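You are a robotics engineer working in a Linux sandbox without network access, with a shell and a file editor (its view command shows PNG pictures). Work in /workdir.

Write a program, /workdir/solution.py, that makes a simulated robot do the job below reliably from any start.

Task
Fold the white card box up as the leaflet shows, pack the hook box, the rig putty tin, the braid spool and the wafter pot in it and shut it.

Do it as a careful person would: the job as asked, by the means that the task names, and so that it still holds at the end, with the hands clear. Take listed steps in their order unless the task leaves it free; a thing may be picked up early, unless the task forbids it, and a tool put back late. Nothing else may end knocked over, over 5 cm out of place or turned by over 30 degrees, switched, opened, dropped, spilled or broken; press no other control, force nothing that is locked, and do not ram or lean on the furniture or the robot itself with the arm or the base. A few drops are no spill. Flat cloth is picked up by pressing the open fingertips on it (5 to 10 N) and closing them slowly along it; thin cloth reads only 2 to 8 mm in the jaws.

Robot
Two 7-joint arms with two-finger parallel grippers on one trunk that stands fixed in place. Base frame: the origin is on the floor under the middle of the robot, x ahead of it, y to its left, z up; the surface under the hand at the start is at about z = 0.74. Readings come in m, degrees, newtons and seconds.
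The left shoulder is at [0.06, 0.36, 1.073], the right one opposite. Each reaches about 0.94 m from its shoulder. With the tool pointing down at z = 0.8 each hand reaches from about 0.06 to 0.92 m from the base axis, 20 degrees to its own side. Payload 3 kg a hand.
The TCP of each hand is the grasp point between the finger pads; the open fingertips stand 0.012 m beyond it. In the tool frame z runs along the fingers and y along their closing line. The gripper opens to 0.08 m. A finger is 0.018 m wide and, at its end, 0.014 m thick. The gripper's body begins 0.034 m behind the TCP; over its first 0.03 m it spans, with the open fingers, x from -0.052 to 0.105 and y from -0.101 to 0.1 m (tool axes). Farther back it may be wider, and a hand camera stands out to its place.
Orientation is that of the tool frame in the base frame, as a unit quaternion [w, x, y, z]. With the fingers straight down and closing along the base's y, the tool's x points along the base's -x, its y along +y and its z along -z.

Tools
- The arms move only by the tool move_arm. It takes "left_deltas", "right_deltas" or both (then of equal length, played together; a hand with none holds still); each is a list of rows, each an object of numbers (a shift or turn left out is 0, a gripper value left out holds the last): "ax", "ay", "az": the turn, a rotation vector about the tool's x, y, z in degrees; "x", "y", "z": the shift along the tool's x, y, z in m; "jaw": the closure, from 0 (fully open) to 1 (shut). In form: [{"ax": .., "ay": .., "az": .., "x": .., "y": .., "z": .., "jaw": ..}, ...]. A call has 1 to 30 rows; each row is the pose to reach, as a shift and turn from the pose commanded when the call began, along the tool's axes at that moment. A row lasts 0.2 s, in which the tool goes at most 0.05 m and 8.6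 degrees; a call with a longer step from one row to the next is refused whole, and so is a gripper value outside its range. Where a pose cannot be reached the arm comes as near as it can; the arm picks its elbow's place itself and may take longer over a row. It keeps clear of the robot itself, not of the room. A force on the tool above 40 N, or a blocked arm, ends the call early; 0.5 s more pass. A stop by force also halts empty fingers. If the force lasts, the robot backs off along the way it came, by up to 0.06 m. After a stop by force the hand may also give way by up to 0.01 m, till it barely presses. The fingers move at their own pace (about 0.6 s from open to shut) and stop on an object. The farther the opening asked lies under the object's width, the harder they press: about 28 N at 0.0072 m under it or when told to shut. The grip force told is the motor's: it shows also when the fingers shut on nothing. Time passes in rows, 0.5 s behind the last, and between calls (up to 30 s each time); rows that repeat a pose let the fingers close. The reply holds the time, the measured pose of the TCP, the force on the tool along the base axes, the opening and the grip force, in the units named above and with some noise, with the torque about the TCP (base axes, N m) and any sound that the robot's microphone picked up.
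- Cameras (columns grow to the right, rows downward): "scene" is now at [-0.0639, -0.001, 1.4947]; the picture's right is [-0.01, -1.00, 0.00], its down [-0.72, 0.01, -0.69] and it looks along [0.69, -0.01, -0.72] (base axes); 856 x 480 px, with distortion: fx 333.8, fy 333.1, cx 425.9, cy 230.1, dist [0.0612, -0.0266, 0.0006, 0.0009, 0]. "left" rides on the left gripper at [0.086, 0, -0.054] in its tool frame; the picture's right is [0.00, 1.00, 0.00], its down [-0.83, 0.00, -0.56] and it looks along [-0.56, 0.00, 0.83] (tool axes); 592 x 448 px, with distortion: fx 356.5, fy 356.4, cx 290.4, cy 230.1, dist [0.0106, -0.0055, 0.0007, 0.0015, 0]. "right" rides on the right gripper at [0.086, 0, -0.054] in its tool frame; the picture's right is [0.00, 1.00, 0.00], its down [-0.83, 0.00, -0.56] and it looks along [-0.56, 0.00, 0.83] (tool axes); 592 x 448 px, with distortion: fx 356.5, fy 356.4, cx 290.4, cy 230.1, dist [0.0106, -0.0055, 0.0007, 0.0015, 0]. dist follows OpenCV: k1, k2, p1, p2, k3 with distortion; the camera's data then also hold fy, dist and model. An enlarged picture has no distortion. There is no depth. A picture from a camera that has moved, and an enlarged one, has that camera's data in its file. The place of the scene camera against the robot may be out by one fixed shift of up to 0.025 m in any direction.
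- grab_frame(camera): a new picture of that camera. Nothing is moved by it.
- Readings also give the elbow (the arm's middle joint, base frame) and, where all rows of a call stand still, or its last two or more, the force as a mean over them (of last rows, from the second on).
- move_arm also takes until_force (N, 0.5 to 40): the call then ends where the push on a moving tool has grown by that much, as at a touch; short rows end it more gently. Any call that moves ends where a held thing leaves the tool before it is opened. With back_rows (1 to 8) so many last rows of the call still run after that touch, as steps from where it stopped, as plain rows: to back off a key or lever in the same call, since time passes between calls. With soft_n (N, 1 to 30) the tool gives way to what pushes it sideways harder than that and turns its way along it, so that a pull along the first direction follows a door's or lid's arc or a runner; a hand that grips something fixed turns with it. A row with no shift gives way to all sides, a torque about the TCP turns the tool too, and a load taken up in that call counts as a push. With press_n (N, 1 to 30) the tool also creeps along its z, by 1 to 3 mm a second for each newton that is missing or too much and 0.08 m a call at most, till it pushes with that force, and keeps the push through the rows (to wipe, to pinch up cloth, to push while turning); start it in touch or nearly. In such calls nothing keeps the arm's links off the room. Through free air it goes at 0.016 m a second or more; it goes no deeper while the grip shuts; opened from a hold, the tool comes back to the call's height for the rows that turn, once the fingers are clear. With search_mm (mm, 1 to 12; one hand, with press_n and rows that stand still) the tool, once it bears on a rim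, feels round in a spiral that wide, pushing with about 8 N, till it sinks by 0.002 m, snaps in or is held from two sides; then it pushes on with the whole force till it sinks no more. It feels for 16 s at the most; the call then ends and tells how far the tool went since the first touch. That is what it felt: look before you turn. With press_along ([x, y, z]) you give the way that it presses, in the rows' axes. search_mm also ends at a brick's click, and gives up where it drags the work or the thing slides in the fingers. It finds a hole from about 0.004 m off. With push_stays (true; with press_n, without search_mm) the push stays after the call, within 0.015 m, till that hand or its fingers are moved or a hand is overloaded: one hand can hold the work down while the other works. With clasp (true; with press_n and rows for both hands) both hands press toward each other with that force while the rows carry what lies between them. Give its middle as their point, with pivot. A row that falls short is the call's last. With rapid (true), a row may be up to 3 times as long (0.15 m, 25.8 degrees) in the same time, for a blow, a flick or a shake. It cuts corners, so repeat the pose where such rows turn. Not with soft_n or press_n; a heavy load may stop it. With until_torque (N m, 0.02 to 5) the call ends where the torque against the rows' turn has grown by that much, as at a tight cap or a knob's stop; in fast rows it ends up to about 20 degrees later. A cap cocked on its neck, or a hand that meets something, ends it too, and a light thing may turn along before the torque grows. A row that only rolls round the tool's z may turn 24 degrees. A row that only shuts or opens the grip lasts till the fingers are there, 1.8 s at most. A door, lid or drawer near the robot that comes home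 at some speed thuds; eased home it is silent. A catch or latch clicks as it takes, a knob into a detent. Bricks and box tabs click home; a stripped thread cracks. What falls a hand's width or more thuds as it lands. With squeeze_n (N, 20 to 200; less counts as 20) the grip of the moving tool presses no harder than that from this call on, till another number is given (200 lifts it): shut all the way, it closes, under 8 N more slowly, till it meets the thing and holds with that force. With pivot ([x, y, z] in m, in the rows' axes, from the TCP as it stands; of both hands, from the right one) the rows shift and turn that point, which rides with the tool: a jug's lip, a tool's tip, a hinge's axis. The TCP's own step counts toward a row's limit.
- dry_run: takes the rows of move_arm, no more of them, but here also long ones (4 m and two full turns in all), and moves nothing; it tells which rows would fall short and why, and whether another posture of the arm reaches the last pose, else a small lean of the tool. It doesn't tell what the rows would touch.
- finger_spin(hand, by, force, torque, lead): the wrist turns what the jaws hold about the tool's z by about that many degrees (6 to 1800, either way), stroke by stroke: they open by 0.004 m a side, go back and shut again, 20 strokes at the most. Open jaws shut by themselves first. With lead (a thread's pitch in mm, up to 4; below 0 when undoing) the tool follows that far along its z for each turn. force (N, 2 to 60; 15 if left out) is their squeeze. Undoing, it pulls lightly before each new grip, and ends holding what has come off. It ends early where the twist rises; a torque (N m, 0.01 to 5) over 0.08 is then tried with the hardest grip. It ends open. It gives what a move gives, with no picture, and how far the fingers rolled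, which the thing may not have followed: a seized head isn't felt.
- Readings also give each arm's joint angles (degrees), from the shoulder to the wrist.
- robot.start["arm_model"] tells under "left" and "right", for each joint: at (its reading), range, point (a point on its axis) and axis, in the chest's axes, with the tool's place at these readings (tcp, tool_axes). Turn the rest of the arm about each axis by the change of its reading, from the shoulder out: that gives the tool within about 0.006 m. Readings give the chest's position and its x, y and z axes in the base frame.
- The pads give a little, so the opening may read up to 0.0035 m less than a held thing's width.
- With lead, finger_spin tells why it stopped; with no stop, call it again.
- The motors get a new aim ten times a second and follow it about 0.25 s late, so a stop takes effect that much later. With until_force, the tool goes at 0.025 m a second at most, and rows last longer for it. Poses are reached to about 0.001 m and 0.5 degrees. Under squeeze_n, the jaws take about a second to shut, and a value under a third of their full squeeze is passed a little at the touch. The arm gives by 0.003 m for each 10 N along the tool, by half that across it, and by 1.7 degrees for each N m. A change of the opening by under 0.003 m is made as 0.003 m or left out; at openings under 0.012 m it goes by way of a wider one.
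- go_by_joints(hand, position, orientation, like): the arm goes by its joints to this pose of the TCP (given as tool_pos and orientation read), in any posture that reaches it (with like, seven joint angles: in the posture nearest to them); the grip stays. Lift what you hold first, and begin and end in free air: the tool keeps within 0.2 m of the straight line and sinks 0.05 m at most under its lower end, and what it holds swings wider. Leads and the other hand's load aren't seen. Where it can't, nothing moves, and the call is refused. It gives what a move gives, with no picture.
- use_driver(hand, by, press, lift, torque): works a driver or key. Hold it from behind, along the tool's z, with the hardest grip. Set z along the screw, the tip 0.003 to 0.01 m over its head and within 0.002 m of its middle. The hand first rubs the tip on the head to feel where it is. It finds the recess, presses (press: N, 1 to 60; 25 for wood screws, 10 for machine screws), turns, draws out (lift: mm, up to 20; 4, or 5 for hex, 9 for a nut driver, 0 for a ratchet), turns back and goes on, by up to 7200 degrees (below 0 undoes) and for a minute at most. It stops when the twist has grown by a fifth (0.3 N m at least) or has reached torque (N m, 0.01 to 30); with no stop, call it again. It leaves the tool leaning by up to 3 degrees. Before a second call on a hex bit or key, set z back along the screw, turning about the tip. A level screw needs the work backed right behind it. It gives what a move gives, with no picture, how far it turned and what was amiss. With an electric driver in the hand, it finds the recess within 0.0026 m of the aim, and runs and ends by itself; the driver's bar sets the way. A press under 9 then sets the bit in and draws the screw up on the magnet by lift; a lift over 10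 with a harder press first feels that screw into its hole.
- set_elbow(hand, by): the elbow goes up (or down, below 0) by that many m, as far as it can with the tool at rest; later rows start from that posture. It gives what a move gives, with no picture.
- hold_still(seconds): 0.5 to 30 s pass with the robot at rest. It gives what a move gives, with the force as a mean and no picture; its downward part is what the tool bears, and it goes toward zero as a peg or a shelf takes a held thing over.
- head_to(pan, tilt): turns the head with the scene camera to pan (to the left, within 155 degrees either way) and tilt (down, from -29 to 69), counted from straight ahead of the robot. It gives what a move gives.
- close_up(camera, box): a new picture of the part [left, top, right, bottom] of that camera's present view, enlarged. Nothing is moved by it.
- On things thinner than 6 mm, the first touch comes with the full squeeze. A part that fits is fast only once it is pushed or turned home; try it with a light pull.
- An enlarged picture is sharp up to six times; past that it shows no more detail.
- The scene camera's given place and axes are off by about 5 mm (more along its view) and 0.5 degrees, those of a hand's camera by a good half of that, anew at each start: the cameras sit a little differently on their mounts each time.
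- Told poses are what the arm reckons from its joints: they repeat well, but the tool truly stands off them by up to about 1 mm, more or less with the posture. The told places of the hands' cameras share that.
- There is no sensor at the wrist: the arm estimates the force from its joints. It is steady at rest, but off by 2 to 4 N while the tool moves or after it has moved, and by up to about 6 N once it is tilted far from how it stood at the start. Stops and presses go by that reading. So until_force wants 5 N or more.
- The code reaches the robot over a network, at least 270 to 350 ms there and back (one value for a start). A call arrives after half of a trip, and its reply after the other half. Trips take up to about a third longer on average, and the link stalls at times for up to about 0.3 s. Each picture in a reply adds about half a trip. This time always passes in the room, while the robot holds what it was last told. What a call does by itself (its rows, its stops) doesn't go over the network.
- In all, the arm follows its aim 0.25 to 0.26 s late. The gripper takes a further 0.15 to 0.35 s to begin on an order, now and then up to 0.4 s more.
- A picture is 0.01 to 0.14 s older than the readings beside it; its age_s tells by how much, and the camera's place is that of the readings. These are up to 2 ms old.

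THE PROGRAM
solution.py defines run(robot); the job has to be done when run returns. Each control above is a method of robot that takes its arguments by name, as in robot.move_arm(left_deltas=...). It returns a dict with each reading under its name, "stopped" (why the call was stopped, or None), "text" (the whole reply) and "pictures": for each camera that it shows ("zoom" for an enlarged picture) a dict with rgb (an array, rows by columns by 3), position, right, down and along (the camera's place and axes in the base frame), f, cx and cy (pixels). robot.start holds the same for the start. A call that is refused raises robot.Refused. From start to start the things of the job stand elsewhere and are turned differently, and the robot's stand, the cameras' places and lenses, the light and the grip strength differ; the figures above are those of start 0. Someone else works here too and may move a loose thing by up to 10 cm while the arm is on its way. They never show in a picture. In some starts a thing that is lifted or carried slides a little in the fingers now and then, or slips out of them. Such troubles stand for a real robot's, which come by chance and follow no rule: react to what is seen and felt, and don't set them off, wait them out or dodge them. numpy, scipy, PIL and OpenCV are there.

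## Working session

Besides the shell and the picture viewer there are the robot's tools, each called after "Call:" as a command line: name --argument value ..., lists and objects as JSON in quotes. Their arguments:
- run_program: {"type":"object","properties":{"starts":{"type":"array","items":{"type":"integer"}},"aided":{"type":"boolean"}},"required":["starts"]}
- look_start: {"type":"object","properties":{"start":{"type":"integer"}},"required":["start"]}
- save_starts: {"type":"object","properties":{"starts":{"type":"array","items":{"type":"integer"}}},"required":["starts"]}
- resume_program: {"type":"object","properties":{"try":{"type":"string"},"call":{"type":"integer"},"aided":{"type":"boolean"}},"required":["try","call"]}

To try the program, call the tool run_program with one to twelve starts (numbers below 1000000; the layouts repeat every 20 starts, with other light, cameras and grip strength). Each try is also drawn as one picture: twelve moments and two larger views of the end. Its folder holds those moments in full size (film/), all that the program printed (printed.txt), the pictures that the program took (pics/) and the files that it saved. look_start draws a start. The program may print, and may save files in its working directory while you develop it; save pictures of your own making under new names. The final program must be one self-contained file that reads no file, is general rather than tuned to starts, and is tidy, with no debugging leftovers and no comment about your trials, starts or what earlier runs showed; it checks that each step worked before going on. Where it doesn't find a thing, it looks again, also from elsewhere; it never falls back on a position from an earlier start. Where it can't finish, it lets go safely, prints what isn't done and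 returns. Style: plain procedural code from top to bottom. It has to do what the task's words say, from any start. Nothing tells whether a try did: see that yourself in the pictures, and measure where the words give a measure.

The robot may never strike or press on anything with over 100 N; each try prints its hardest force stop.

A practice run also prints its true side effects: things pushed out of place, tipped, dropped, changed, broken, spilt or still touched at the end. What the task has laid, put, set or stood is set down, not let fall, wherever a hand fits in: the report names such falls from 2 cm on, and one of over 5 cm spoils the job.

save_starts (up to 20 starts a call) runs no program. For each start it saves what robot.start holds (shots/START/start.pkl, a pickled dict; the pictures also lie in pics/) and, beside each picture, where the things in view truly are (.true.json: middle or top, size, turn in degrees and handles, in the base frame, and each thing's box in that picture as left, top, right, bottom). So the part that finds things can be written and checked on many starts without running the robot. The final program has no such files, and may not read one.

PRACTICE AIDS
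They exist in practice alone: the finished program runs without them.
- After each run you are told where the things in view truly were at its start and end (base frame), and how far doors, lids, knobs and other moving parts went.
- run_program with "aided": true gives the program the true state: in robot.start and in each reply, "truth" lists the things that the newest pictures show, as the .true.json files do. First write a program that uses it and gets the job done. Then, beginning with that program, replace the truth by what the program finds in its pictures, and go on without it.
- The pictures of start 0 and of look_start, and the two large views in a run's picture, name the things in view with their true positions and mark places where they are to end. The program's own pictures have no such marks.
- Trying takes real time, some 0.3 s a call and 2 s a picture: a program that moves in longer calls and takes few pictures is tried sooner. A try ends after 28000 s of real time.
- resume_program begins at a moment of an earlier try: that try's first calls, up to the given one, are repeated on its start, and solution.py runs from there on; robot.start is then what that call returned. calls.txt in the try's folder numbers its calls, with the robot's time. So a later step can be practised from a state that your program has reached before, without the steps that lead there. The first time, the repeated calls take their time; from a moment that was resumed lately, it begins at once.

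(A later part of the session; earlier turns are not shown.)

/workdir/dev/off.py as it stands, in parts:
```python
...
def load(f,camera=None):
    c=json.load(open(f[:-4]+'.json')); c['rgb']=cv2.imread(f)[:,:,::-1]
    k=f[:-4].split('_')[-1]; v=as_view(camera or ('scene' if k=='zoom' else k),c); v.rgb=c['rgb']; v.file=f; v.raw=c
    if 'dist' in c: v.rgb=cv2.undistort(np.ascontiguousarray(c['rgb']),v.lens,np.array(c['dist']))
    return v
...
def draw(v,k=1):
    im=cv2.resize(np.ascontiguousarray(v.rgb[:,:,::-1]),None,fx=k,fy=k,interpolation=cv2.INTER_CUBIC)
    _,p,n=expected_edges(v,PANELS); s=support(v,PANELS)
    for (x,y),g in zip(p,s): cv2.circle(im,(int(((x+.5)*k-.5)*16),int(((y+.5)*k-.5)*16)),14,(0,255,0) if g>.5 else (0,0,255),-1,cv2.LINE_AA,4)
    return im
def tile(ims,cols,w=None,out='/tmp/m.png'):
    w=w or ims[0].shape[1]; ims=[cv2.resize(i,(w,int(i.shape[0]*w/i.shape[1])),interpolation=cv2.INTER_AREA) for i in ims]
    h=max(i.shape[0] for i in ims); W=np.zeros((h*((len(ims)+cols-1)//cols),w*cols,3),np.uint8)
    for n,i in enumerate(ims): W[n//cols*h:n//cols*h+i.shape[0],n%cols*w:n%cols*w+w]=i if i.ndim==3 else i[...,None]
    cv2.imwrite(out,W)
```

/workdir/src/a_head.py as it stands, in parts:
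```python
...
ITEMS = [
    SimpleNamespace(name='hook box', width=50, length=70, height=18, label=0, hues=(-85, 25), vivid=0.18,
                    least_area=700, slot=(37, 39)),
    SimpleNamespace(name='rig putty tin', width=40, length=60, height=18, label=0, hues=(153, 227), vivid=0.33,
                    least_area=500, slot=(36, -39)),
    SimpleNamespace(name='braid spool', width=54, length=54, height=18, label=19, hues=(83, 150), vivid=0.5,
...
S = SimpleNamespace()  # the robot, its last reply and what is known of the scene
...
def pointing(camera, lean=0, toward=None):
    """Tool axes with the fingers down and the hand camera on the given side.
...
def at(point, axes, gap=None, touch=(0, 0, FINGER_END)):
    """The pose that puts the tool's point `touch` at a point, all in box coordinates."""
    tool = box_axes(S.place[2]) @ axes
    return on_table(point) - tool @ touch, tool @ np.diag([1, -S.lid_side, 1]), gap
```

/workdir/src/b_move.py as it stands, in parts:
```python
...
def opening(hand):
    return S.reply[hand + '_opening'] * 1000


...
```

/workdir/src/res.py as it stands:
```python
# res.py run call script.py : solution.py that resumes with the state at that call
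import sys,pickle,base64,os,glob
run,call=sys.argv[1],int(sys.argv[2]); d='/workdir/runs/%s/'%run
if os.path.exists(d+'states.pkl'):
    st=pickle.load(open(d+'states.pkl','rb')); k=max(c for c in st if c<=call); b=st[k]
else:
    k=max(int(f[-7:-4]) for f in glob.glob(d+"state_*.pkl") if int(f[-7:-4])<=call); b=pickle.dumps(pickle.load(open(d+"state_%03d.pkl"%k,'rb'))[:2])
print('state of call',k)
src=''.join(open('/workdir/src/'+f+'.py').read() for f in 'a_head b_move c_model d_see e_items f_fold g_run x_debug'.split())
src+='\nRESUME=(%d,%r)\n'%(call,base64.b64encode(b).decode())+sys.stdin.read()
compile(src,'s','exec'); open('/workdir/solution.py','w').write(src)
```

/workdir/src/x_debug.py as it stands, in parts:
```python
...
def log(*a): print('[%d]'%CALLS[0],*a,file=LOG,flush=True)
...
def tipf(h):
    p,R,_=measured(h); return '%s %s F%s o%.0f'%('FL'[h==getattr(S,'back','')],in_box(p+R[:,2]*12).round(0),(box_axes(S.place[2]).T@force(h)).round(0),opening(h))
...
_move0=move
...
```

```bash
cd /workdir/runs; cat > ../dev/lg.sh <<'E'
#!/bin/bash
# summary of a run's log
for d in /workdir/runs/$1*; do echo "== $d"; grep -E "TROUBLE|TEXT|MOVED|!|END|None" $d/log.txt | grep -v "click, click" | cut -c1-${2:-170}; grep confirm $d/log.txt | awk '$5<0.66{printf "%s %s %s %s; ",$1,$4,$5,$6}END{print ""}'; grep LOOK $d/log.txt | grep -oE "^\[[0-9]+\]|sup [0-9.]+" | paste - - | awk '$3<0.9{printf "%s %s; ",$1,$3}END{print ""}'; done
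E
chmod +x ../dev/lg.sh; ../dev/lg.sh 070; grep -E "item" 070_start0/log.txt | cut -c1-170 | sed 's/array//g'; grep -E "raise_front|astride" 070_start*/log.txt | cut -c11-150
```

```text
== /workdir/runs/070_start0
[162] LOOK t=400 [466.2  -2.2 -90.3] err [-0.8 -0.2 -0.3] sup 0.98 fron=44 top=5(1!) s+=84 fe+=84 be+=86 s-=86 fe-=85 be-=86
[178] TEXT stopped in row 3 (right hand): the force on the tool passed its limit at 40 N (the readings are from after the
[180] TEXT stopped in row 4 (left hand): the force on the tool passed its limit at 51 N (the readings are from after the 
[181] MOVED white card box [ 0.  6. -1.] in move_arm ['astride', 'roll_over']
[198] LOOK t=486 [465.9  -3.1 -90.2] err [-1.1 -0.1 -0.2] sup 0.98 fron=88 top=83(89!) inne=96(90!) s+=90 fe+=90 be+=87 s-=90 fe-=90 be-=86
[209] LOOK t=509 [467.8 139.  -89.5] err [-1.2 -1.   0.5] sup 0.97 fron=88 top=83(89!) inne=96(90!) s+=90 fe+=90 be+=87 s-=90 fe-=90 be-=86
[226] LOOK t=563 [466.1 141.1 -89.5] err [-1.9  0.1  0.5] sup 0.95 fron=88 top=83(89!) inne=96(90!) s+=90 fe+=90 be+=87 w+=94 s-=90 fe-=90 be-=86
[242] LOOK t=616 [465.2 141.9 -90.1] err [-1.8 -0.1 -0.1] sup 0.93 fron=88 top=83(89!) inne=96(90!) s+=90 fe+=90 be+=86 w+=94 s-=90 fe-=90 be-=86 w-=95
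[257] LOOK t=666 [462.6 144.4 -89.7] err [-1.4 -0.6  0.3] sup 0.92 fron=88 top=83(89!) inne=96(90!) flap=63 s+=90 fe+=90 be+=87 w+=94 s-=90 fe-=90 be-=86 w-=96
[268] LOOK t=688 [490.3  -1.  -89.7] err [-0.7 -1.   0.3] sup 0.96 fron=88 top=83(89!) inne=96(90!) flap=64 s+=90 fe+=90 be+=87 w+=94 s-=90 fe-=90 be-=86 w-=95
[286] LOOK t=736 [490.4  -0.7 -89.7] err [-1.6 -0.7  0.3] sup 0.91 fron=88 top=83(89!) inne=96(90!) back=31 flap=63 s+=90 fe+=90 be+=87 w+=93 s-=90 fe-=90 be-=87 w-=96
[305] LOOK t=778 [490.5  -0.6 -89.7] err [-1.5 -0.6  0.3] sup 0.90 fron=88 top=83(89!) inne=96(90!) back=30 flap=63 s+=90 fe+=90 be+=87 w+=93 s-=90 fe-=90 be-=87 w-=96
[324] LOOK t=817 [490.7  -0.6 -89.7] err [-1.3 -0.6  0.3] sup 0.89 fron=88 top=83(89!) inne=96(90!) back=30 flap=63 s+=90 fe+=90 be+=87 w+=93 s-=90 fe-=90 be-=87 w-=96
[342] LOOK t=848 [490.7  -0.7 -89.7] err [-1.3 -0.7  0.3] sup 0.90 fron=88 top=83(89!) inne=96(90!) back=30 flap=63 s+=90 fe+=90 be+=87 w+=93 s-=90 fe-=90 be-=87 w-=96
[360] LOOK t=885 [490.7  -0.6 -89.7] err [-1.3 -0.6  0.3] sup 0.89 fron=88 top=83(89!) inne=96(90!) back=30 flap=63 s+=90 fe+=90 be+=87 w+=93 s-=90 fe-=90 be-=87 w-=96
[370] MOVED white card box [-1.  8. -1.] in move_arm ['shut_lid', 'shut_box']
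[370] MOVED hook box [-1.  9.  0.] in move_arm ['shut_lid', 'shut_box']
[370] MOVED rig putty tin [0. 8. 0.] in move_arm ['shut_lid', 'shut_box']
[370] MOVED braid spool [0. 9. 0.] in move_arm ['shut_lid', 'shut_box']
[370] MOVED wafter pot [-1.  8.  0.] in move_arm ['shut_lid', 'shut_box']
[384] LOOK t=948 [490.8  10.  -89.5] err [-1.2 -1.   0.5] sup 0.96 fron=88 top=83(89!) inne=96(90!) back=89 lid=89(94!) flap=69(86!) s+=90 fe+=90 be+=87 w+=93 s-=90 fe-=9
[384] END cpu 26
[315] 85 0.58 put_in; [351] 111 0.64 put_in; 
[324] 0.89; [360] 0.89; 
== /workdir/runs/070_start4
[39] TEXT stopped in row 17 (right hand): the force on the tool passed its limit at 40 N (the readings are from after th
[39] TROUBLE stopped in row 17 (right hand): the force on the tool passed its limit at 40 N (
[98] LOOK t=228 [470.2  -1.2  89.5] err [-0.8 -0.2  0.5] sup 0.92 s+=90 fe+=-26 be+=-27 fe-=13(-15!) be-=0(-15!)
[181] LOOK t=458 [468.1   0.8  89.6] err [ 0.1 -0.2 -0.4] sup 0.98 fron=6 top=3(-1!) s+=84 fe+=85 be+=86 s-=86 fe-=85 be-=86
[201] LOOK t=513 [466.8   2.2  89.7] err [-0.2 -0.8 -0.3] sup 0.98 fron=44 top=6(1!) s+=84 fe+=85 be+=87 s-=85 fe-=85 be-=86
[219] TEXT stopped in row 3 (right hand): the force on the tool passed its limit at 51 N (the readings are from after the
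[221] TEXT stopped in row 7 (right hand): the held thing left the tool; the commanded pose is now the measured one
[229] LOOK t=582 [467.1   2.2  89.6] err [ 0.1 -0.8 -0.4] sup 0.98 fron=90 top=83(89!) inne=96(91!) s+=90 fe+=90 be+=86 s-=90 fe-=90 be-=86
[240] LOOK t=604 [ 468.9 -140.2   90.2] err [-0.1 -0.2  0.2] sup 0.97 fron=90 top=83(89!) inne=96(91!) s+=90 fe+=90 be+=86 s-=90 fe-=90 be-=86
[257] LOOK t=659 [ 467.4 -142.6   89.9] err [-0.6 -0.6 -0.1] sup 0.96 fron=90 top=83(89!) inne=96(91!) s+=90 fe+=90 be+=86 w+=94 s-=90 fe-=90 be-=86
[273] LOOK t=712 [ 466.  -144.2   90.4] err [-0.  -0.2  0.4] sup 0.96 fron=90 top=83(89!) inne=96(91!) s+=90 fe+=90 be+=86 w+=95 s-=90 fe-=90 be-=86 w-=95
[288] LOOK t=761 [ 462.7 -147.8   89.9] err [-0.3 -0.8 -0.1] sup 0.96 fron=90 top=83(89!) inne=96(91!) flap=62 s+=90 fe+=90 be+=85 w+=95 s-=90 fe-=90 be-=86 w-=95
[300] LOOK t=783 [492.7   0.3  90. ] err [-0.3 -0.7 -0. ] sup 0.98 fron=90 top=83(89!) inne=96(91!) flap=61 s+=90 fe+=90 be+=85 w+=94 s-=90 fe-=90 be-=85 w-=95
[318] LOOK t=828 [493.3   0.2  89.9] err [-0.7 -0.8 -0.1] sup 0.98 fron=90 top=83(89!) inne=96(91!) back=30 lid=1 flap=62 s+=90 fe+=90 be+=86 w+=94 s-=90 fe-=90 be-=85 w-
[336] LOOK t=863 [493.5   0.3  89.8] err [-0.5 -0.7 -0.2] sup 0.96 fron=90 top=83(89!) inne=96(91!) back=29 lid=2 flap=62 s+=90 fe+=90 be+=86 w+=94 s-=90 fe-=90 be-=85 w-
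[354] LOOK t=899 [493.7   0.3  89.9] err [-0.3 -0.7 -0.1] sup 0.96 fron=90 top=83(89!) inne=96(91!) back=29 lid=2 flap=62 s+=90 fe+=90 be+=86 w+=94 s-=90 fe-=90 be-=85 w-
[363] TEXT heard: thud
[363] TEXT stopped in row 3 (left hand): the held thing left the tool; the commanded pose is now the measured one
[363] TROUBLE stopped in row 3 (left hand): the held thing left the tool; the commanded pose i
[369] LOOK t=927 [493.6   0.3  89.8] err [-0.4 -0.7 -0.2] sup 0.96 fron=90 top=83(89!) inne=96(91!) back=29 lid=2 flap=62 s+=90 fe+=90 be+=86 w+=94 s-=90 fe-=90 be-=85 w-
[372] item stays_put left braid spool None err ([0.653, 0.226, 0.749], 'dz 0', '')
[379] item hunt scene braid spool None err ([0.653, 0.226, 0.749], 'dz 0', '')
[402] LOOK t=996 [493.7   0.2  89.8] err [-0.3 -0.8 -0.2] sup 0.95 fron=90 top=83(89!) inne=96(91!) back=29 lid=2 flap=62 s+=90 fe+=90 be+=86 w+=94 s-=90 fe-=90 be-=85 w-
[421] LOOK t=1036 [493.6   0.3  89.8] err [-0.4 -0.7 -0.2] sup 0.96 fron=90 top=83(89!) inne=96(91!) back=29 lid=2 flap=62 s+=90 fe+=90 be+=86 w+=94 s-=90 fe-=90 be-=85 w
[443] LOOK t=1101 [494.1  -5.6  89.9] err [ 0.1 -0.6 -0.1] sup 0.98 fron=90 top=83(88!) inne=96(91!) back=88 lid=92 flap=66(86!) s+=90 fe+=90 be+=86(90!) w+=94 s-=90 fe-=
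[443] END cpu 25
[393] 78 0.55 put_in; 

[16] item survey scene hook box (([ 764.7, -423.2]), 58) err (([-1.3,  2.8]), 'dz 0', 'yaw -2')
[16] item survey scene rig putty tin (([ 814.5, -316.3]), 96) err (([-0.5, -0.3]), 'dz 0', 'yaw -1')
[16] item survey scene braid spool (([491.4, 288.3]), 0) err (([-0.6,  1.3]), 'dz 0', '')
[16] item survey scene wafter pot (([814.6, 242.3]), 0) err (([-3.4,  1.3]), 'dz 0', '')
[19] item stays_put left braid spool (([490.4, 287.3]), 0) err (([-1.6,  0.3]), 'dz 0', '')
[21] item stays_put left braid spool (([490.4, 287.3]), 0) err (([-1.6,  0.3]), 'dz 0', '')
[29] item set_down left braid spool (([493.4, 338.2]), 0) err (([-2.6,  0.2]), 'dz 0', '')
[289] item stays_put right hook box (([ 766.7, -423.2]), 62) err (([0.7, 2.8]), 'dz 0', 'yaw 2')
[291] item stays_put right hook box (([ 766.7, -422.2]), 60) err (([0.7, 3.8]), 'dz 0', 'yaw 0')
[295]   put_in<pack_items L [37. 39. 72.] F[-2.  2. -1.] o49  
[296] item put_in right hook box (([452.5, -51.5]), 90) err (([-1.5, -9.5]), 'dz 0', 'yaw 1')
[301] item set_down right hook box (([451.5, -29.5]), 90) err (([-1.5,  0.5]), 'dz 0', 'yaw 1')
[308] item stays_put right rig putty tin (([ 813.5, -314.3]), 96) err (([-1.5,  1.7]), 'dz 0', 'yaw -1')
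[310] item stays_put right rig putty tin (([ 814.5, -314.3]), 98) err (([-0.5,  1.7]), 'dz 0', 'yaw 1')
[314]   put_in<pack_items L [ 36. -39.  72.] F[-1.  2. -1.] o39  
[315] item put_in right rig putty tin (([452.5,  39.4]), 92) err (([-1.5,  2.4]), 'dz 0', 'yaw 2')
[320] item set_down right rig putty tin (([453.5,  35.4]), 90) err (([-0.5,  1.4]), 'dz 0', 'yaw 0')
[327] item stays_put left braid spool (([494.4, 338.2]), 0) err (([-1.6,  0.2]), 'dz 0', '')
[329] item stays_put left braid spool (([494.4, 338.2]), 0) err (([-1.6,  0.2]), 'dz 0', '')
[333] item put_in left braid spool (([523.3,  36.4]), 0) err (([-1.7,  0.4]), 'dz 0', '')
[338] item set_down left braid spool (([524.3,  38.4]), 0) err (([-1.7,  0.4]), 'dz 0', '')
[345] item stays_put left wafter pot (([816.5, 242.3]), 0) err (([-1.5,  1.3]), 'dz 0', '')
[347] item stays_put left wafter pot (([816.5, 242.3]), 0) err (([-1.5,  1.3]), 'dz 0', '')
[351] item put_in left wafter pot (([525.3, -37.5]), 0) err (([-1.7,  2.5]), 'dz 0', '')
[356] item set_down left wafter pot (([526.3, -40.5]), 0) err (([-1.7,  0.5]), 'dz 0', '')
/log.txt:[146]   hold_down<raise_front L [ 1. 27. 15.] F[-1.  1.  0.] o80  
/log.txt:[147]   hold_down<raise_front L [-0. 27.  6.] F[-4. -1. 18.] o80  s+=84 s-=86
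/log.txt:[150]   raise_front F [   0. -229.    0.] F[1. 2. 3.] o14 L [ 0. 27.  6.] F[-4. -1. 18.] o80  
/log.txt:[151]   raise_front F [   0. -223.    0.] F[ 0. -5.  3.] o13 L [ 0. 27.  6.] F[-4. -1. 18.] o80  
/log.txt:[152]   raise_front F [   0. -223.    0.] F[ 1. -8.  4.] o12 L [ 0. 27.  6.] F[-4. -0. 18.] o80  
/log.txt:[153]   raise_front F [   0. -222.    0.] F[  1. -10.   4.] o12 L [ 0. 27.  6.] F[-3. -0. 18.] o80  
/log.txt:[154]   raise_front F [   1. -187.   79.] F[ 0. -2.  0.] o13 L [ 0. 28.  5.] F[-3.  3. 18.] o80  fron=34 top=12 inne=11
/log.txt:[156]   raise_front F [   0. -232.   20.] F[0. 1. 0.] o14 L [ 0. 28.  5.] F[-3.  3. 18.] o80  fron=16 top=1 inne=1
/log.txt:[158]   raise_front F [   0. -116.   95.] F[ 0. -2.  0.] o14 L [ 1. 28.  5.] F[-3.  3. 18.] o80  fron=83 top=7 inne=6 fe+=88 fe-=89
/log.txt:[160]   raise_front F [   0. -222.   70.] F[-0.  1. -0.] o14 L [ 1. 28.  5.] F[-3.  2. 17.] o80  fron=46 top=1 inne=1 fe+=86 fe-=86
/log.txt:[175]   astride<roll_over F [ -0. -93.  29.] F[1. 3. 3.] o40 L [ -0. 200.   3.] F[-6.  1. 22.] o80  top=89 inne=67
/log.txt:[176]   astride<roll_over F [ -0. -88.  28.] F[0. 3. 2.] o31 L [ -0. 200.   3.] F[-6.  1. 22.] o80  
/log.txt:[177]   astride<roll_over F [ -0. -86.  28.] F[-0.  3.  2.] o24 L [ -0. 200.   3.] F[-6.  1. 22.] o80  inne=70 s+=89
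/log.txt:[178]   astride<roll_over F [  0. -85.  26.] F[0. 1. 0.] o19 L [  0. 200.   3.] F[-1.  1. -0.] o80  top=91 inne=71
/log.txt:[179]   astride<roll_over F [  0. -85.  26.] F[ 7.  1. 25.] o17 L [  0. 200.   3.] F[-1.  1. -0.] o80  top=86 inne=78
/log.txt:[180]   astride<roll_over F [ -1. -84.  26.] F[1. 1. 2.] o16 L [ -0. 200.   3.] F[1. 4. 5.] o80  top=81 inne=86
/log.txt:[181] MOVED white card box [ 0.  6. -1.] in move_arm ['astride', 'roll_over']
/log.txt:[181]   astride<roll_over F [ -0. -87.  12.] F[ 4.  1. 25.] o20 L [  0. 199.   3.] F[-1.  2. -2.] o80 box[-2 -4 0] fron=90 top=79
/log.txt:[182]   astride<roll_over F [  1. -89.  17.] F[ 1.  2. -0.] o17 L [  0. 200.   3.] F[-1.  1. -2.] o80 box[0 -4 0] top=77 inne=93
/log.txt:[183]   astride<roll_over F [  1. -89.  16.] F[ 1.  1. -0.] o10 L [  0. 200.   3.] F[-1.  2. -1.] o80  top=70 inne=108
/log.txt:[184]   astride<roll_over F [  0. -89.  12.] F[ 6. -5. 33.] o11 L [  1. 200.   4.] F[-1.  1. -1.] o80  
/log.txt:[185]   astride<roll_over F [  0. -89.  12.] F[ 6. -5. 30.] o16 L [  0. 199.   4.] F[-1.  1. -2.] o80  
/log.txt:[186]   astride<roll_over F [  1. -88.  17.] F[0. 1. 0.] o16 L [  0. 200.   3.] F[-1.  2. -2.] o80  
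/log.txt:[187]   astride<roll_over F [  1. -88.  17.] F[0. 1. 1.] o11 L [  0. 200.   3.] F[-1.  2. -2.] o80  
/log.txt:[188]   astride<roll_over F [ -0. -88.  12.] F[ 7. -4. 35.] o11 L [  1. 200.   4.] F[-1.  1. -2.] o80  
/log.txt:[189]   astride<roll_over F [ -1. -88.  12.] F[ 6. -2. 32.] o16 L [  1. 200.   4.] F[-1.  2. -2.] o80  
/log.txt:[190]   astride<roll_over F [  1. -88.  17.] F[ 1.  0. -0.] o16 L [  0. 200.   3.] F[-1.  1. -2.] o80  
/log.txt:[191]   astride<roll_over F [  1. -88.  17.] F[ 1. -1.  0.] o9 L [  0. 200.   3.] F[-1.  2. -2.] o80  inne=110
/log.txt:[192]   astride<roll_over F [ -0. -88.  10.] F[ 7. -3. 32.] o10 L [  1. 200.   4.] F[-1.  2. -2.] o80  top=82 inne=98
/log.txt:[193]   astride<roll_over F [ -0. -87.   9.] F[ 6. -0. 26.] o16 L [  0. 200.   3.] F[-1.  1. -2.] o80  top=89 inne=90
/log.txt:[194]   astride<roll_over F [  1. -88.  17.] F[1. 1. 1.] o16 L [  0. 200.   3.] F[-1.  2. -2.] o80  
/log.txt:[166]   hold_down<raise_front L [ 0. 26. 15.] F[ 0.  1. -1.] o80  
/log.txt:[167]   hold_down<raise_front L [ 1. 26.  5.] F[-4.  1. 19.] o80  s+=84 s-=86
/log.txt:[170]   raise_front F [   1. -229.    0.] F[-1. -3.  2.] o14 L [ 1. 26.  5.] F[-3.  1. 19.] o80  
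/log.txt:[171]   raise_front F [   0. -223.    0.] F[-0. -6.  4.] o13 L [ 1. 26.  5.] F[-3.  1. 19.] o80  
/log.txt:[172]   raise_front F [   0. -223.    0.] F[-0. -9.  5.] o13 L [ 1. 26.  5.] F[-3.  1. 19.] o80  
/log.txt:[173]   raise_front F [   0. -187.   79.] F[-1. -2. -1.] o14 L [ 1. 27.  6.] F[-2.  3. 19.] o80  fron=8
/log.txt:[175]   raise_front F [   0. -231.   20.] F[-0. -0.  0.] o14 L [ 1. 27.  6.] F[-2.  3. 20.] o80  
/log.txt:[177]   raise_front F [   0. -116.   95.] F[-2. -1.  1.] o14 L [ 1. 27.  6.] F[-2.  3. 19.] o80  
/log.txt:[179]   raise_front F [   0. -221.   70.] F[-2. -0. -1.] o14 L [ 1. 27.  6.] F[-2.  3. 20.] o80  
/log.txt:[185]   hold_down<raise_front L [ 0. 27. 15.] F[ 1. -1. -1.] o80  
/log.txt:[186]   hold_down<raise_front L [-0. 27.  5.] F[-6. -2. 16.] o80  
/log.txt:[189]   raise_front F [   0. -229.    0.] F[-0. -0.  2.] o14 L [ 0. 27.  5.] F[-3. -0. 16.] o80  
/log.txt:[190]   raise_front F [   0. -223.    0.] F[-1. -5.  4.] o13 L [ 0. 27.  5.] F[-3. -1. 16.] o80  
/log.txt:[191]   raise_front F [   0. -221.    0.] F[-1. -7.  4.] o13 L [ 0. 27.  5.] F[-3. -1. 16.] o80  
/log.txt:[192]   raise_front F [   0. -221.    0.] F[  0. -11.   5.] o13 L [ 0. 27.  5.] F[-3. -1. 17.] o80  
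/log.txt:[193]   raise_front F [   0. -186.   79.] F[-2. -1.  0.] o14 L [ 1. 27.  5.] F[-2. -0. 17.] o80  fron=42 top=8 inne=7
/log.txt:[195]   raise_front F [   0. -231.   21.] F[-1. -2. -0.] o14 L [ 1. 27.  5.] F[-2.  0. 17.] o80  fron=20 top=1 inne=1
/log.txt:[197]   raise_front F [   0. -116.   95.] F[-1. -3. -0.] o14 L [ 1. 27.  5.] F[-1. -0. 17.] o80  fron=83 top=7 inne=6 fe+=88 fe-=89
/log.txt:[199]   raise_front F [   0. -222.   70.] F[-1. -1.  0.] o14 L [ 1. 27.  5.] F[-1.  1. 17.] o80  fron=46 top=1 inne=1 fe+=85 fe-=86
/log.txt:[214]   astride<roll_over F [  0. -93.  29.] F[-1.  1.  4.] o40 L [  0. 199.   3.] F[-4.  2. 20.] o80  top=89 inne=68
/log.txt:[215]   astride<roll_over F [  0. -88.  28.] F[-0.  0.  3.] o30 L [  0. 199.   3.] F[-4.  2. 20.] o80  
/log.txt:[216]   astride<roll_over F [  0. -86.  29.] F[-0.  1.  2.] o25 L [  0. 199.   3.] F[-4.  2. 20.] o80  
/log.txt:[217]   astride<roll_over F [  1. -85.  27.] F[ 4. -4. 24.] o18 L [  0. 199.   3.] F[-5.  1. 19.] o80  inne=73
/log.txt:[218]   astride<roll_over F [  0. -85.  27.] F[ 4. -3. 26.] o17 L [  0. 199.   3.] F[-5.  1. 19.] o80  fron=90 top=83 inne=81 s-=89
/log.txt:[219]   astride<roll_over F [ -1. -84.  27.] F[-3. -2.  2.] o15 L [ -0. 199.   3.] F[-1.  1.  0.] o80  top=78 inne=89
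/log.txt:[220]   astride<roll_over F [ -0. -85.  13.] F[ 2.  3. 29.] o18 L [  0. 199.   3.] F[-1. -0. -0.] o80  
/log.txt:[221]   astride<roll_over F [  1. -90.  15.] F[-0. -2.  0.] o9 L [ -0. 200.   3.] F[-0.  1.  1.] o80  top=73 inne=107
/log.txt:[222]   astride<roll_over F [  0. -88.  17.] F[-0.  0.  0.] o9 L [ -0. 200.   3.] F[-1.  0. -1.] o80  top=76 inne=104
/log.txt:[223]   astride<roll_over F [ -1. -88.  11.] F[ 2. -8. 28.] o9 L [  0. 200.   4.] F[-1. -0. -2.] o80  top=81 inne=100
/log.txt:[224]   astride<roll_over F [ -1. -87.  10.] F[ 2. -6. 22.] o16 L [  0. 200.   4.] F[-0. -0. -2.] o80  top=88 inne=91
/log.txt:[225]   astride<roll_over F [  0. -88.  17.] F[-1. -1. -0.] o16 L [ -0. 200.   3.] F[-0. -0. -2.] o80  
```

View /workdir/runs/070_start4/film.png

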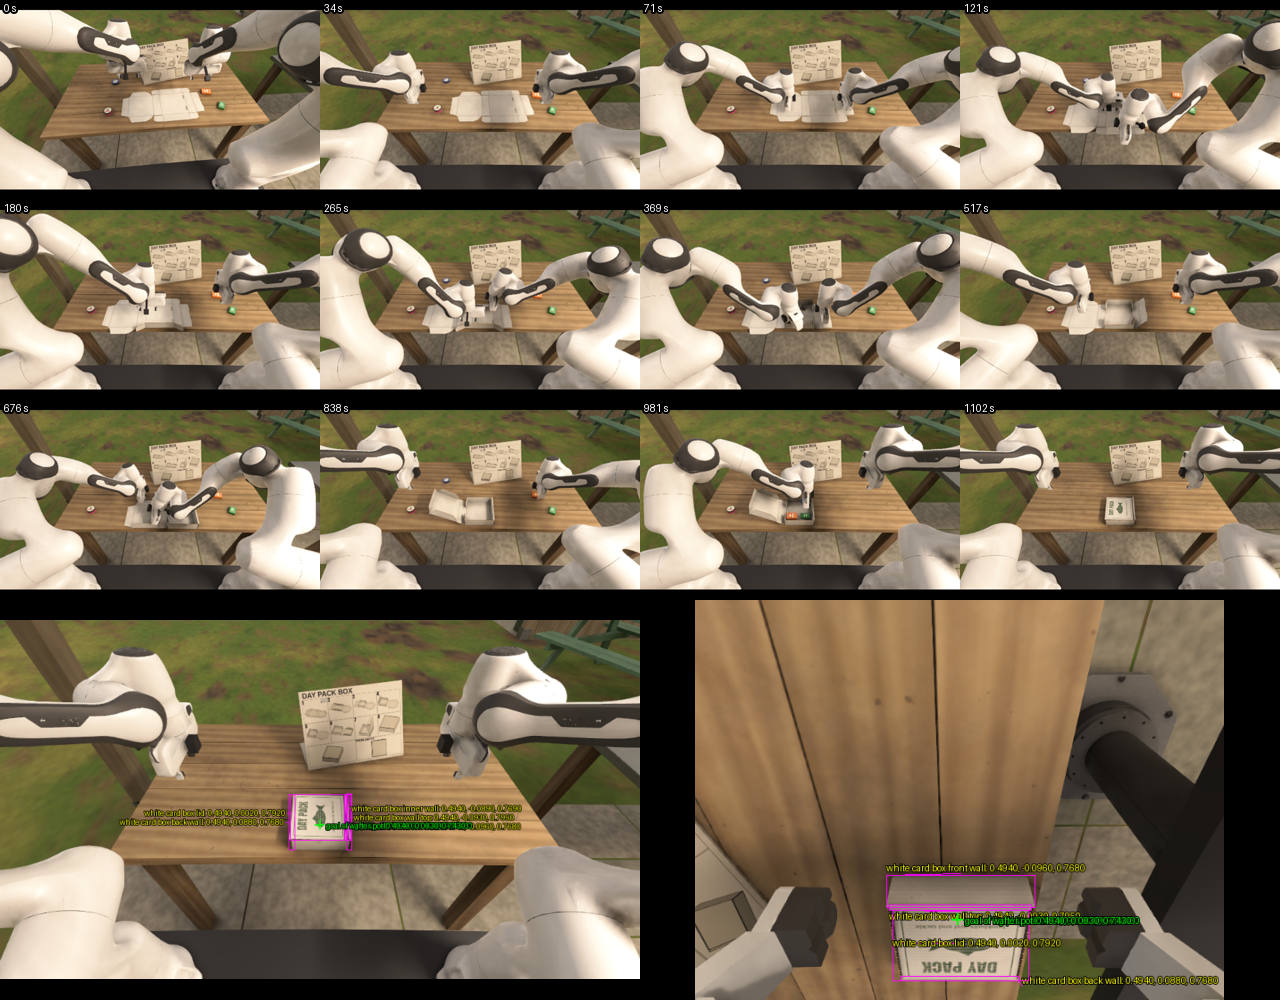

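```bash
cd /workdir/runs; grep -E "^\[(3[3-9]|4[0-2])\]" 070_start4/log.txt | cut -c1-150; grep -E "^\[(16[5-9]|17[0-4])\]" 070_start0/log.txt | cut -c1-170;  grep -E "^\[(36[1-9]|37[0-9]|38[0-3])\]" 070_start0/log.txt | grep -v MOVED| cut -c1-190; cd /workdir; cat > dev/show.py <<'E'
# show.py run call...: draws the model of the last state up to that call on that call's picture
exec(open('/workdir/dev/off.py').read())
def state(run,call):
    st=pickle.load(open('/workdir/runs/%s/states.pkl'%run,'rb')); s,items=pickle.loads(st[max(c for c in st if c<=call)]); vars(S).update(s)
    for i,d in zip(ITEMS,items): vars(i).update(d)
def piclist(run):
    calls=[int(l.split()[0]) for l in open('/workdir/runs/%s/calls.txt'%run) if 'close_up' in l or 'grab_frame' in l]
    fs=[f for f in sorted(glob.glob('/workdir/runs/%s/pics/*.png'%run),key=lambda f:int(os.path.basename(f).split('_')[0])) if int(os.path.basename(f).split('_')[0])>0]
    return dict(zip(calls[::-1],fs[::-1]))
def pic(run,call): return load(piclist(run)[call])
if __name__=='__main__':
    ims=[]
    for c in sys.argv[1:]:
        if 'start' in c: run=c; continue
        state(run,int(c)); ims.append(draw(pic(run,int(c)),1))
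    tile(ims,min(3,len(ims)) if len(ims)!=4 else 2,530 if len(ims)>4 or len(ims)==3 else 800)
E
python3 dev/show.py 070_start0 296 315 351 384 070_start4 393 443
```

```text
[33] LOOK t=60 [ 563.  -162.    91.1] err [ 0.  -0.   0.1] sup 1.00 
[36] confirm right 403 0.91 drag
[37]   drag<bring F [   0. -149.   10.] F[-2. -1.  1.] o30 L [  0. 240.  10.] F[0. 1. 0.] o30  
[38]   drag<bring F [  -0. -150.    3.] F[ 1. -3. 13.] o31 L [ -1. 240.   3.] F[ 3.  4. 12.] o30  
[39] TEXT stopped in row 17 (right hand): the force on the tool passed its limit at 40 N (the readings are from after th
[39]   glide<drag F [ -25. -189.    4.] F[-1.  0. -1.] o30 L [-22. 200.   3.] F[2. 3. 4.] o30 box[-36 -45 1] 
[39] TROUBLE stopped in row 17 (right hand): the force on the tool passed its limit at 40 N (
[40]   set_gap<back_off F [ -25. -190.    3.] F[-2. -1. -0.] o30 L [-22. 200.   3.] F[-0.  1.  0.] o40 box[-36 -45 1] 
[41]   back_off<back_off F [ -26. -190.    3.] F[-2. -1. -0.] o30 L [-21. 201.  43.] F[-1.  1. -1.] o40 box[-36 -45 1] 
[42]   set_gap<back_off F [ -25. -190.    3.] F[-2. -1. -0.] o40 L [-21. 200.  43.] F[-0.  2. -1.] o40 box[-36 -45 1] 
[165] confirm right 205 0.73 hold_down
[166]   hold_down<roll_over L [ -0. 200.  13.] F[-2.  1.  0.] o80  
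[167]   hold_down<roll_over L [ -1. 200.   3.] F[-7.  1. 22.] o80  
[170]   roll_over F [   0. -133.  103.] F[-1. -1.  0.] o52 L [ -1. 200.   3.] F[-6.  1. 22.] o80  fron=86 top=4 inne=3 fe+=89 fe-=89
[172]   roll_over F [  0. -86.  59.] F[ 2. -3.  6.] o51 L [ -1. 200.   3.] F[-7.  1. 22.] o80  fron=91 top=63 inne=26 fe+=99 fe-=100
[174]   roll_over F [ -0. -97.  31.] F[-0.  5.  3.] o53 L [ -1. 200.   3.] F[-6.  1. 22.] o80  fron=88 top=87 inne=64 fe+=90 fe-=90
[362] confirm left 361 0.86 press_front_wall
[363]   press_front_wall<shut_lid F [  0. -84.  73.] F[ 0. -0. -1.] o40  
[364]   press_front_wall<shut_lid F [ -0. -84.  62.] F[ 3.  0. 12.] o40  
[367]   shut_lid<shut_box F [ -0. -84.  62.] F[ 3.  1. 12.] o40 L [  0. 333.  40.] F[-1.  2. -1.] o80  
[369]   swing<shut_lid F [ -0. -83.  62.] F[ 3.  1. 12.] o40 L [ 0. 72. 71.] F[ 0.  4. -0.] o80  back=90 lid=47 be+=90 be-=90
[370]   shut_lid<shut_box F [   0. -169.   71.] F[ 1.  1. -1.] o50 L [ 0. 71. 71.] F[0. 0. 0.] o80 box[-0 -9 -0] lid=42
[371]   swing<shut_lid L [-0. 62. 55.] F[-0.  2.  2.] o80 box[-0 -11 -0] lid=65
[372]   shut_lid<shut_box F [ -0. -88.  64.] F[  1. -10.   1.] o50 L [-1. 66. 56.] F[ 1. 11.  5.] o79 box[-0 -12 -0] back=85 lid=68 flap=94
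[373]   swing<shut_lid F [  0. -86.  64.] F[ 1. -3. -2.] o50 L [-0. 61. 47.] F[1. 4. 6.] o80 box[-0 -12 -0] back=88 lid=77 flap=122
[374]   shut_lid<shut_box F [   0. -115.   76.] F[ 2.  1. -1.] o50 L [-0. 61. 46.] F[1. 2. 2.] o80 box[-0 -12 -0] lid=80 flap=94
[375]   swing<shut_lid L [-1. 59. 35.] F[-0.  1.  3.] o80 box[-0 -12 -0] lid=92 flap=88
[376]   shut_lid<shut_box L [-1. 60. 33.] F[-1.  1.  3.] o80 box[-1 -12 -0] lid=94 flap=86
[378]   shut_lid<shut_box L [ 0. 60. 95.] F[-1.  1. -2.] o80 box[-1 -12 -0] 
```

View /tmp/m.png

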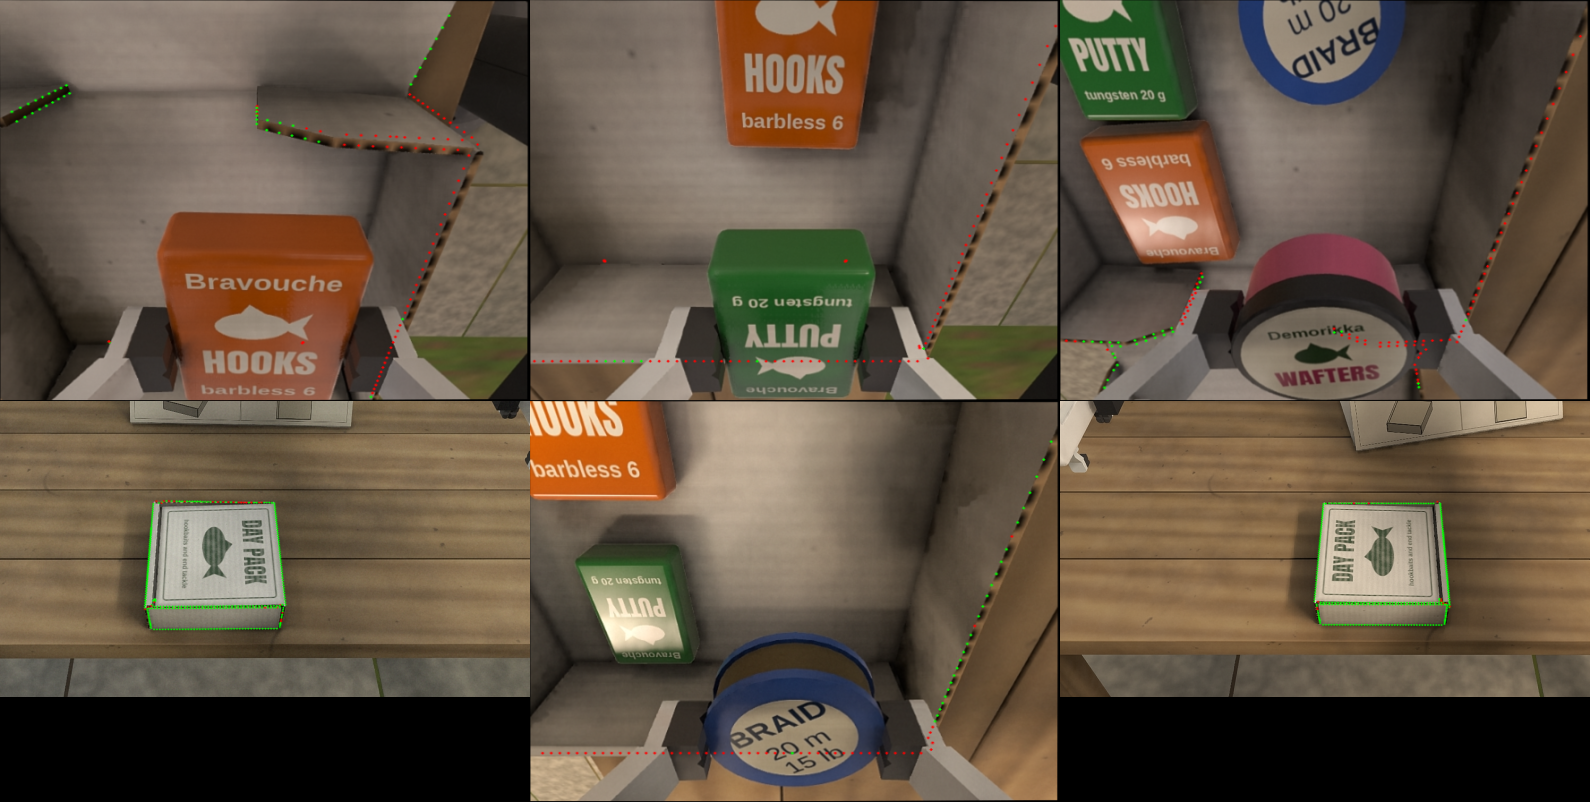

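```bash
cd /workdir/src; python3 res.py 070_start0 177 <<'E'
def main():
    axes=pointing(U); S.clicks=0
    def astride(v,z,gap,n=3):
        try: _move0({S.front:[at((0,v,z),axes,gap)]*n},3)
        except Trouble: pass
        a=[NOW[n]['now'] if n in NOW else np.nan for n in('front wall','wall top','inner wall')]
        f,t,i=np.radians(a); hv=-91.5-53*np.cos(f)-6.9*np.cos(f+t); hz=1.5+53*np.sin(f)+6.9*np.sin(f+t)
        if gap<16 or z>17 or z<10: log((v,z,gap),tipf(S.front),'%.1f'%opening(S.front),'grip',S.reply[S.front+'_gripper_force'],a,'tab %.2f %.2f'%(hv-55.1*np.cos(f+t+i),hz+55.1*np.sin(f+t+i)))
    for z,g in [(27,16),(27,0),(27,16),(21,16),(17,16),(17,0)]: astride(-88,z,g)
    for gap in (9.6,9.2,8.6,8,7.4,6.5,8.6,8,7.4,9.2):
        astride(-88,17,16); astride(-88,17,gap,5)
    astride(-88,17,16); astride(-88,17,8,5); astride(-88,2,8); astride(-88,3,16)
E
```

```text
state of call 177
```

Call:
resume_program --try "070_start0" --call 177 --aided true

```text
start 0: the program ran to its end; ended at 502 s after 31 calls; force stops 1, the hardest at 40 N; side effects: dp box roll is still touched; picture: runs/071_start0/film.png
truly, at the start (base frame, m): white card box middle [0.614, 0.031, 0.741], turned 167.0 degrees; hook box middle [0.766, -0.426, 0.749], turned 150.0 degrees; white card box inside top [0.614, 0.029, 0.743], turned 167.0 degrees; rig putty tin middle [0.815, -0.316, 0.749], turned 7.0 degrees; braid spool middle [0.492, 0.287, 0.749], turned -140.0 degrees; wafter pot middle [0.818, 0.241, 0.753], turned 23.0 degrees; white card box right front ear middle [0.521, 0.173, 0.741], turned to -0.0 degrees (shut 90.0, open 0.0); white card box right side middle [0.494, 0.059, 0.741], turned to 0.0 degrees (shut 90.0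, open 0.0); white card box wall top middle [0.648, 0.175, 0.741], turned to -0.0 degrees (shut 90.0, open 0.0); white card box front wall middle [0.641, 0.146, 0.741], turned to -0.0 degrees (shut 90.0, open 0.0); white card box inner wall middle [0.655, 0.204, 0.741], turned to -0.0 degrees (shut 90.0, open 0.0); white card box left lid wing middle [0.67, -0.223, 0.741], turned to 0.0 degrees (shut 90.0, open 0.0); white card box lid middle [0.561, -0.194, 0.741], turned to 0.0 degrees (shut 90.0, open 0.0); white card box lid flap middle [0.536, -0.3, 0.741], turned to 0.0 degrees (shut 90.0, open 0.0); white card box left back ear middle [0.707, -0.112, 0.741], turned to 0.0 degrees (shut 90.0, open 0.0); white card box back wall middle [0.587, -0.084, 0.741], turned to -0.0 degrees (shut 90.0, open 0.0)
truly, at the end (base frame, m): white card box middle [0.468, -0.003, 0.741], turned 180.0 degrees; hook box middle [0.766, -0.426, 0.749], turned 150.0 degrees; white card box inside top [0.468, -0.005, 0.743], turned 180.0 degrees; braid spool middle [0.496, 0.338, 0.749], turned -140.0 degrees; wafter pot middle [0.818, 0.241, 0.753], turned 23.0 degrees; white card box front wall middle [0.468, 0.088, 0.768], turned to 90.5 degrees (shut 90.0, open 0.0); white card box inner wall middle [0.468, 0.081, 0.769], turned to 93.8 degrees (shut 90.0, open 0.0); white card box wall top middle [0.468, 0.084, 0.795], turned to 85.4 degrees (shut 90.0, open 0.0); white card box lid middle [0.466, -0.234, 0.742], turned to -0.0 degrees (shut 90.0, open 0.0); white card box left front ear middle [0.536, 0.084, 0.769], turned to 90.3 degrees (shut 90.0, open 0.0); white card box right front ear middle [0.401, 0.085, 0.769], turned to 90.2 degrees (shut 90.0, open 0.0); white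 card box back wall middle [0.467, -0.121, 0.742], turned to 0.0 degrees (shut 90.0, open 0.0); white card box right lid wing middle [0.353, -0.237, 0.742], turned to 0.1 degrees (shut 90.0, open 0.0); white card box left lid wing middle [0.579, -0.239, 0.742], turned to 0.1 degrees (shut 90.0, open 0.0); white card box right back ear middle [0.399, -0.093, 0.768], turned to 84.8 degrees (shut 90.0, open 0.0); white card box left back ear middle [0.535, -0.095, 0.769], turned to 84.5 degrees (shut 90.0, open 0.0)
truly, parts that move: white card box right front ear turns from 90 (shut) to 0 (open) degrees: -0 at the start, -46.6 to 146.1 on the way, 90.2 at the end; white card box right side turns from 90 (shut) to 0 (open) degrees: 0 at the start, 0 to 151.5 on the way, 89 at the end; white card box wall top turns from 90 (shut) to 0 (open) degrees: -0 at the start, -0 to 89.5 on the way, 85.4 at the end; white card box front wall turns from 90 (shut) to 0 (open) degrees: -0 at the start, -0 to 91.1 on the way, 90.5 at the end; white card box inner wall turns from 90 (shut) to 0 (open) degrees: -0 at the start, -0 to 108.5 on the way, 93.8 at the end; white card box left lid wing turns from 90 (shut) to 0 (open) degrees: 0 at the start, 0 to 0.1 on the way, 0.1 at the end; white card box lid turns from 90 (shut) to 0 (open) degrees: 0 at the start, 0 to 0.7 on the way, -0 at the end; white card box lid flap turns from 90 (shut) to 0 (open) degrees: 0 at the start, 0 to 0.1 on the way, 0.1 at the end
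```

```bash
cd /workdir/runs; cat $(ls -d */ | tail -1)log.txt | cut -c1-170
```

```text
[179] TEXT stopped in row 1 (right hand): the force on the tool passed its limit at 40 N (the readings are from after the
[179] (-88, 27, 16) F [  0. -85.  28.] F[1. 1. 0.] o18 18.0 grip 4.9 [88.8, 88.8, 74.3] tab -68.60 2.40
[180] (-88, 27, 0) F [ -0. -88.  28.] F[1. 1. 3.] o16 16.3 grip 22.9 [89.4, 83.6, 81.4] tab -70.39 2.27
[181] (-88, 27, 16) F [ -0. -88.  28.] F[1. 1. 3.] o16 16.2 grip 23.3 [89.4, 83.1, 82.0] tab -70.49 2.30
[182] TEXT stopped in row 4 (left hand): the held thing left the tool; the commanded pose is now the measured one
[182] (-88, 21, 16) F [ -1. -88.  28.] F[-1.  1.  2.] o15 15.3 grip 20.7 [89.3, 80.1, 86.9] tab -72.32 2.23
[184] (-88, 17, 0) F [ -1. -87.  28.] F[ 3. -5. 30.] o15 15.2 grip 20.3 [90.5, 76.7, 90.6] tab -72.66 2.17
[186] (-88, 17, 9.6) F [ -1. -86.  28.] F[0. 1. 1.] o14 13.9 grip 16.0 [89.7, 74.6, 95.3] tab -75.19 2.17
[188] (-88, 17, 9.2) F [ -1. -87.  28.] F[ 0. -0.  4.] o13 13.4 grip 16.2 [90.4, 72.4, 98.2] tab -75.92 2.12
[190] (-88, 17, 8.6) F [ -1. -87.  29.] F[-0.  2.  1.] o13 12.8 grip 14.8 [89.8, 72.4, 99.4] tab -77.07 2.10
[192] (-88, 17, 8) F [ -1. -86.  29.] F[-0.  1.  0.] o12 12.1 grip 16.0 [90.0, 70.7, 102.4] tab -78.37 2.08
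[194] (-88, 17, 7.4) F [ -1. -86.  28.] F[0. 0. 2.] o12 11.7 grip 15.7 [89.9, 70.4, 103.4] tab -79.05 2.06
[196] (-88, 17, 6.5) F [ -1. -87.  28.] F[0. 0. 1.] o11 11.0 grip 14.1 [90.1, 69.1, 106.2] tab -80.54 2.03
[198] (-88, 17, 8.6) F [ -1. -87.  29.] F[-0.  0.  1.] o12 11.9 grip 12.0 [89.4, 71.1, 102.8] tab -79.12 2.08
[200] (-88, 17, 8) F [ -1. -87.  28.] F[-0.  0.  0.] o11 11.1 grip 12.1 [89.6, 69.9, 105.4] tab -80.51 2.03
[202] (-88, 17, 7.4) F [ -1. -86.  28.] F[ 0.  0. -0.] o10 9.8 grip 12.0 [89.8, 69.5, 108.5] tab -83.12 1.88
[204] (-88, 17, 9.2) F [ -1. -86.  29.] F[1. 0. 1.] o11 11.4 grip 11.5 [89.8, 69.9, 104.9] tab -80.03 2.04
[206] (-88, 17, 8) F [ -1. -86.  29.] F[1. 1. 0.] o11 11.4 grip 12.0 [89.7, 70.1, 104.6] tab -79.93 2.04
[207] TEXT heard: click, click
[207] (-88, 2, 8) F [ -1. -88.  10.] F[-0. -3. 23.] o10 9.5 grip 6.4 [89.9, 82.6, 97.8] tab -85.04 0.30
[208] (-88, 3, 16) F [ -2. -87.  10.] F[-0. -0. 20.] o16 15.5 grip 0.1 [90.5, 85.2, 94.0] tab -83.87 -0.08
[208] END cpu 0
```

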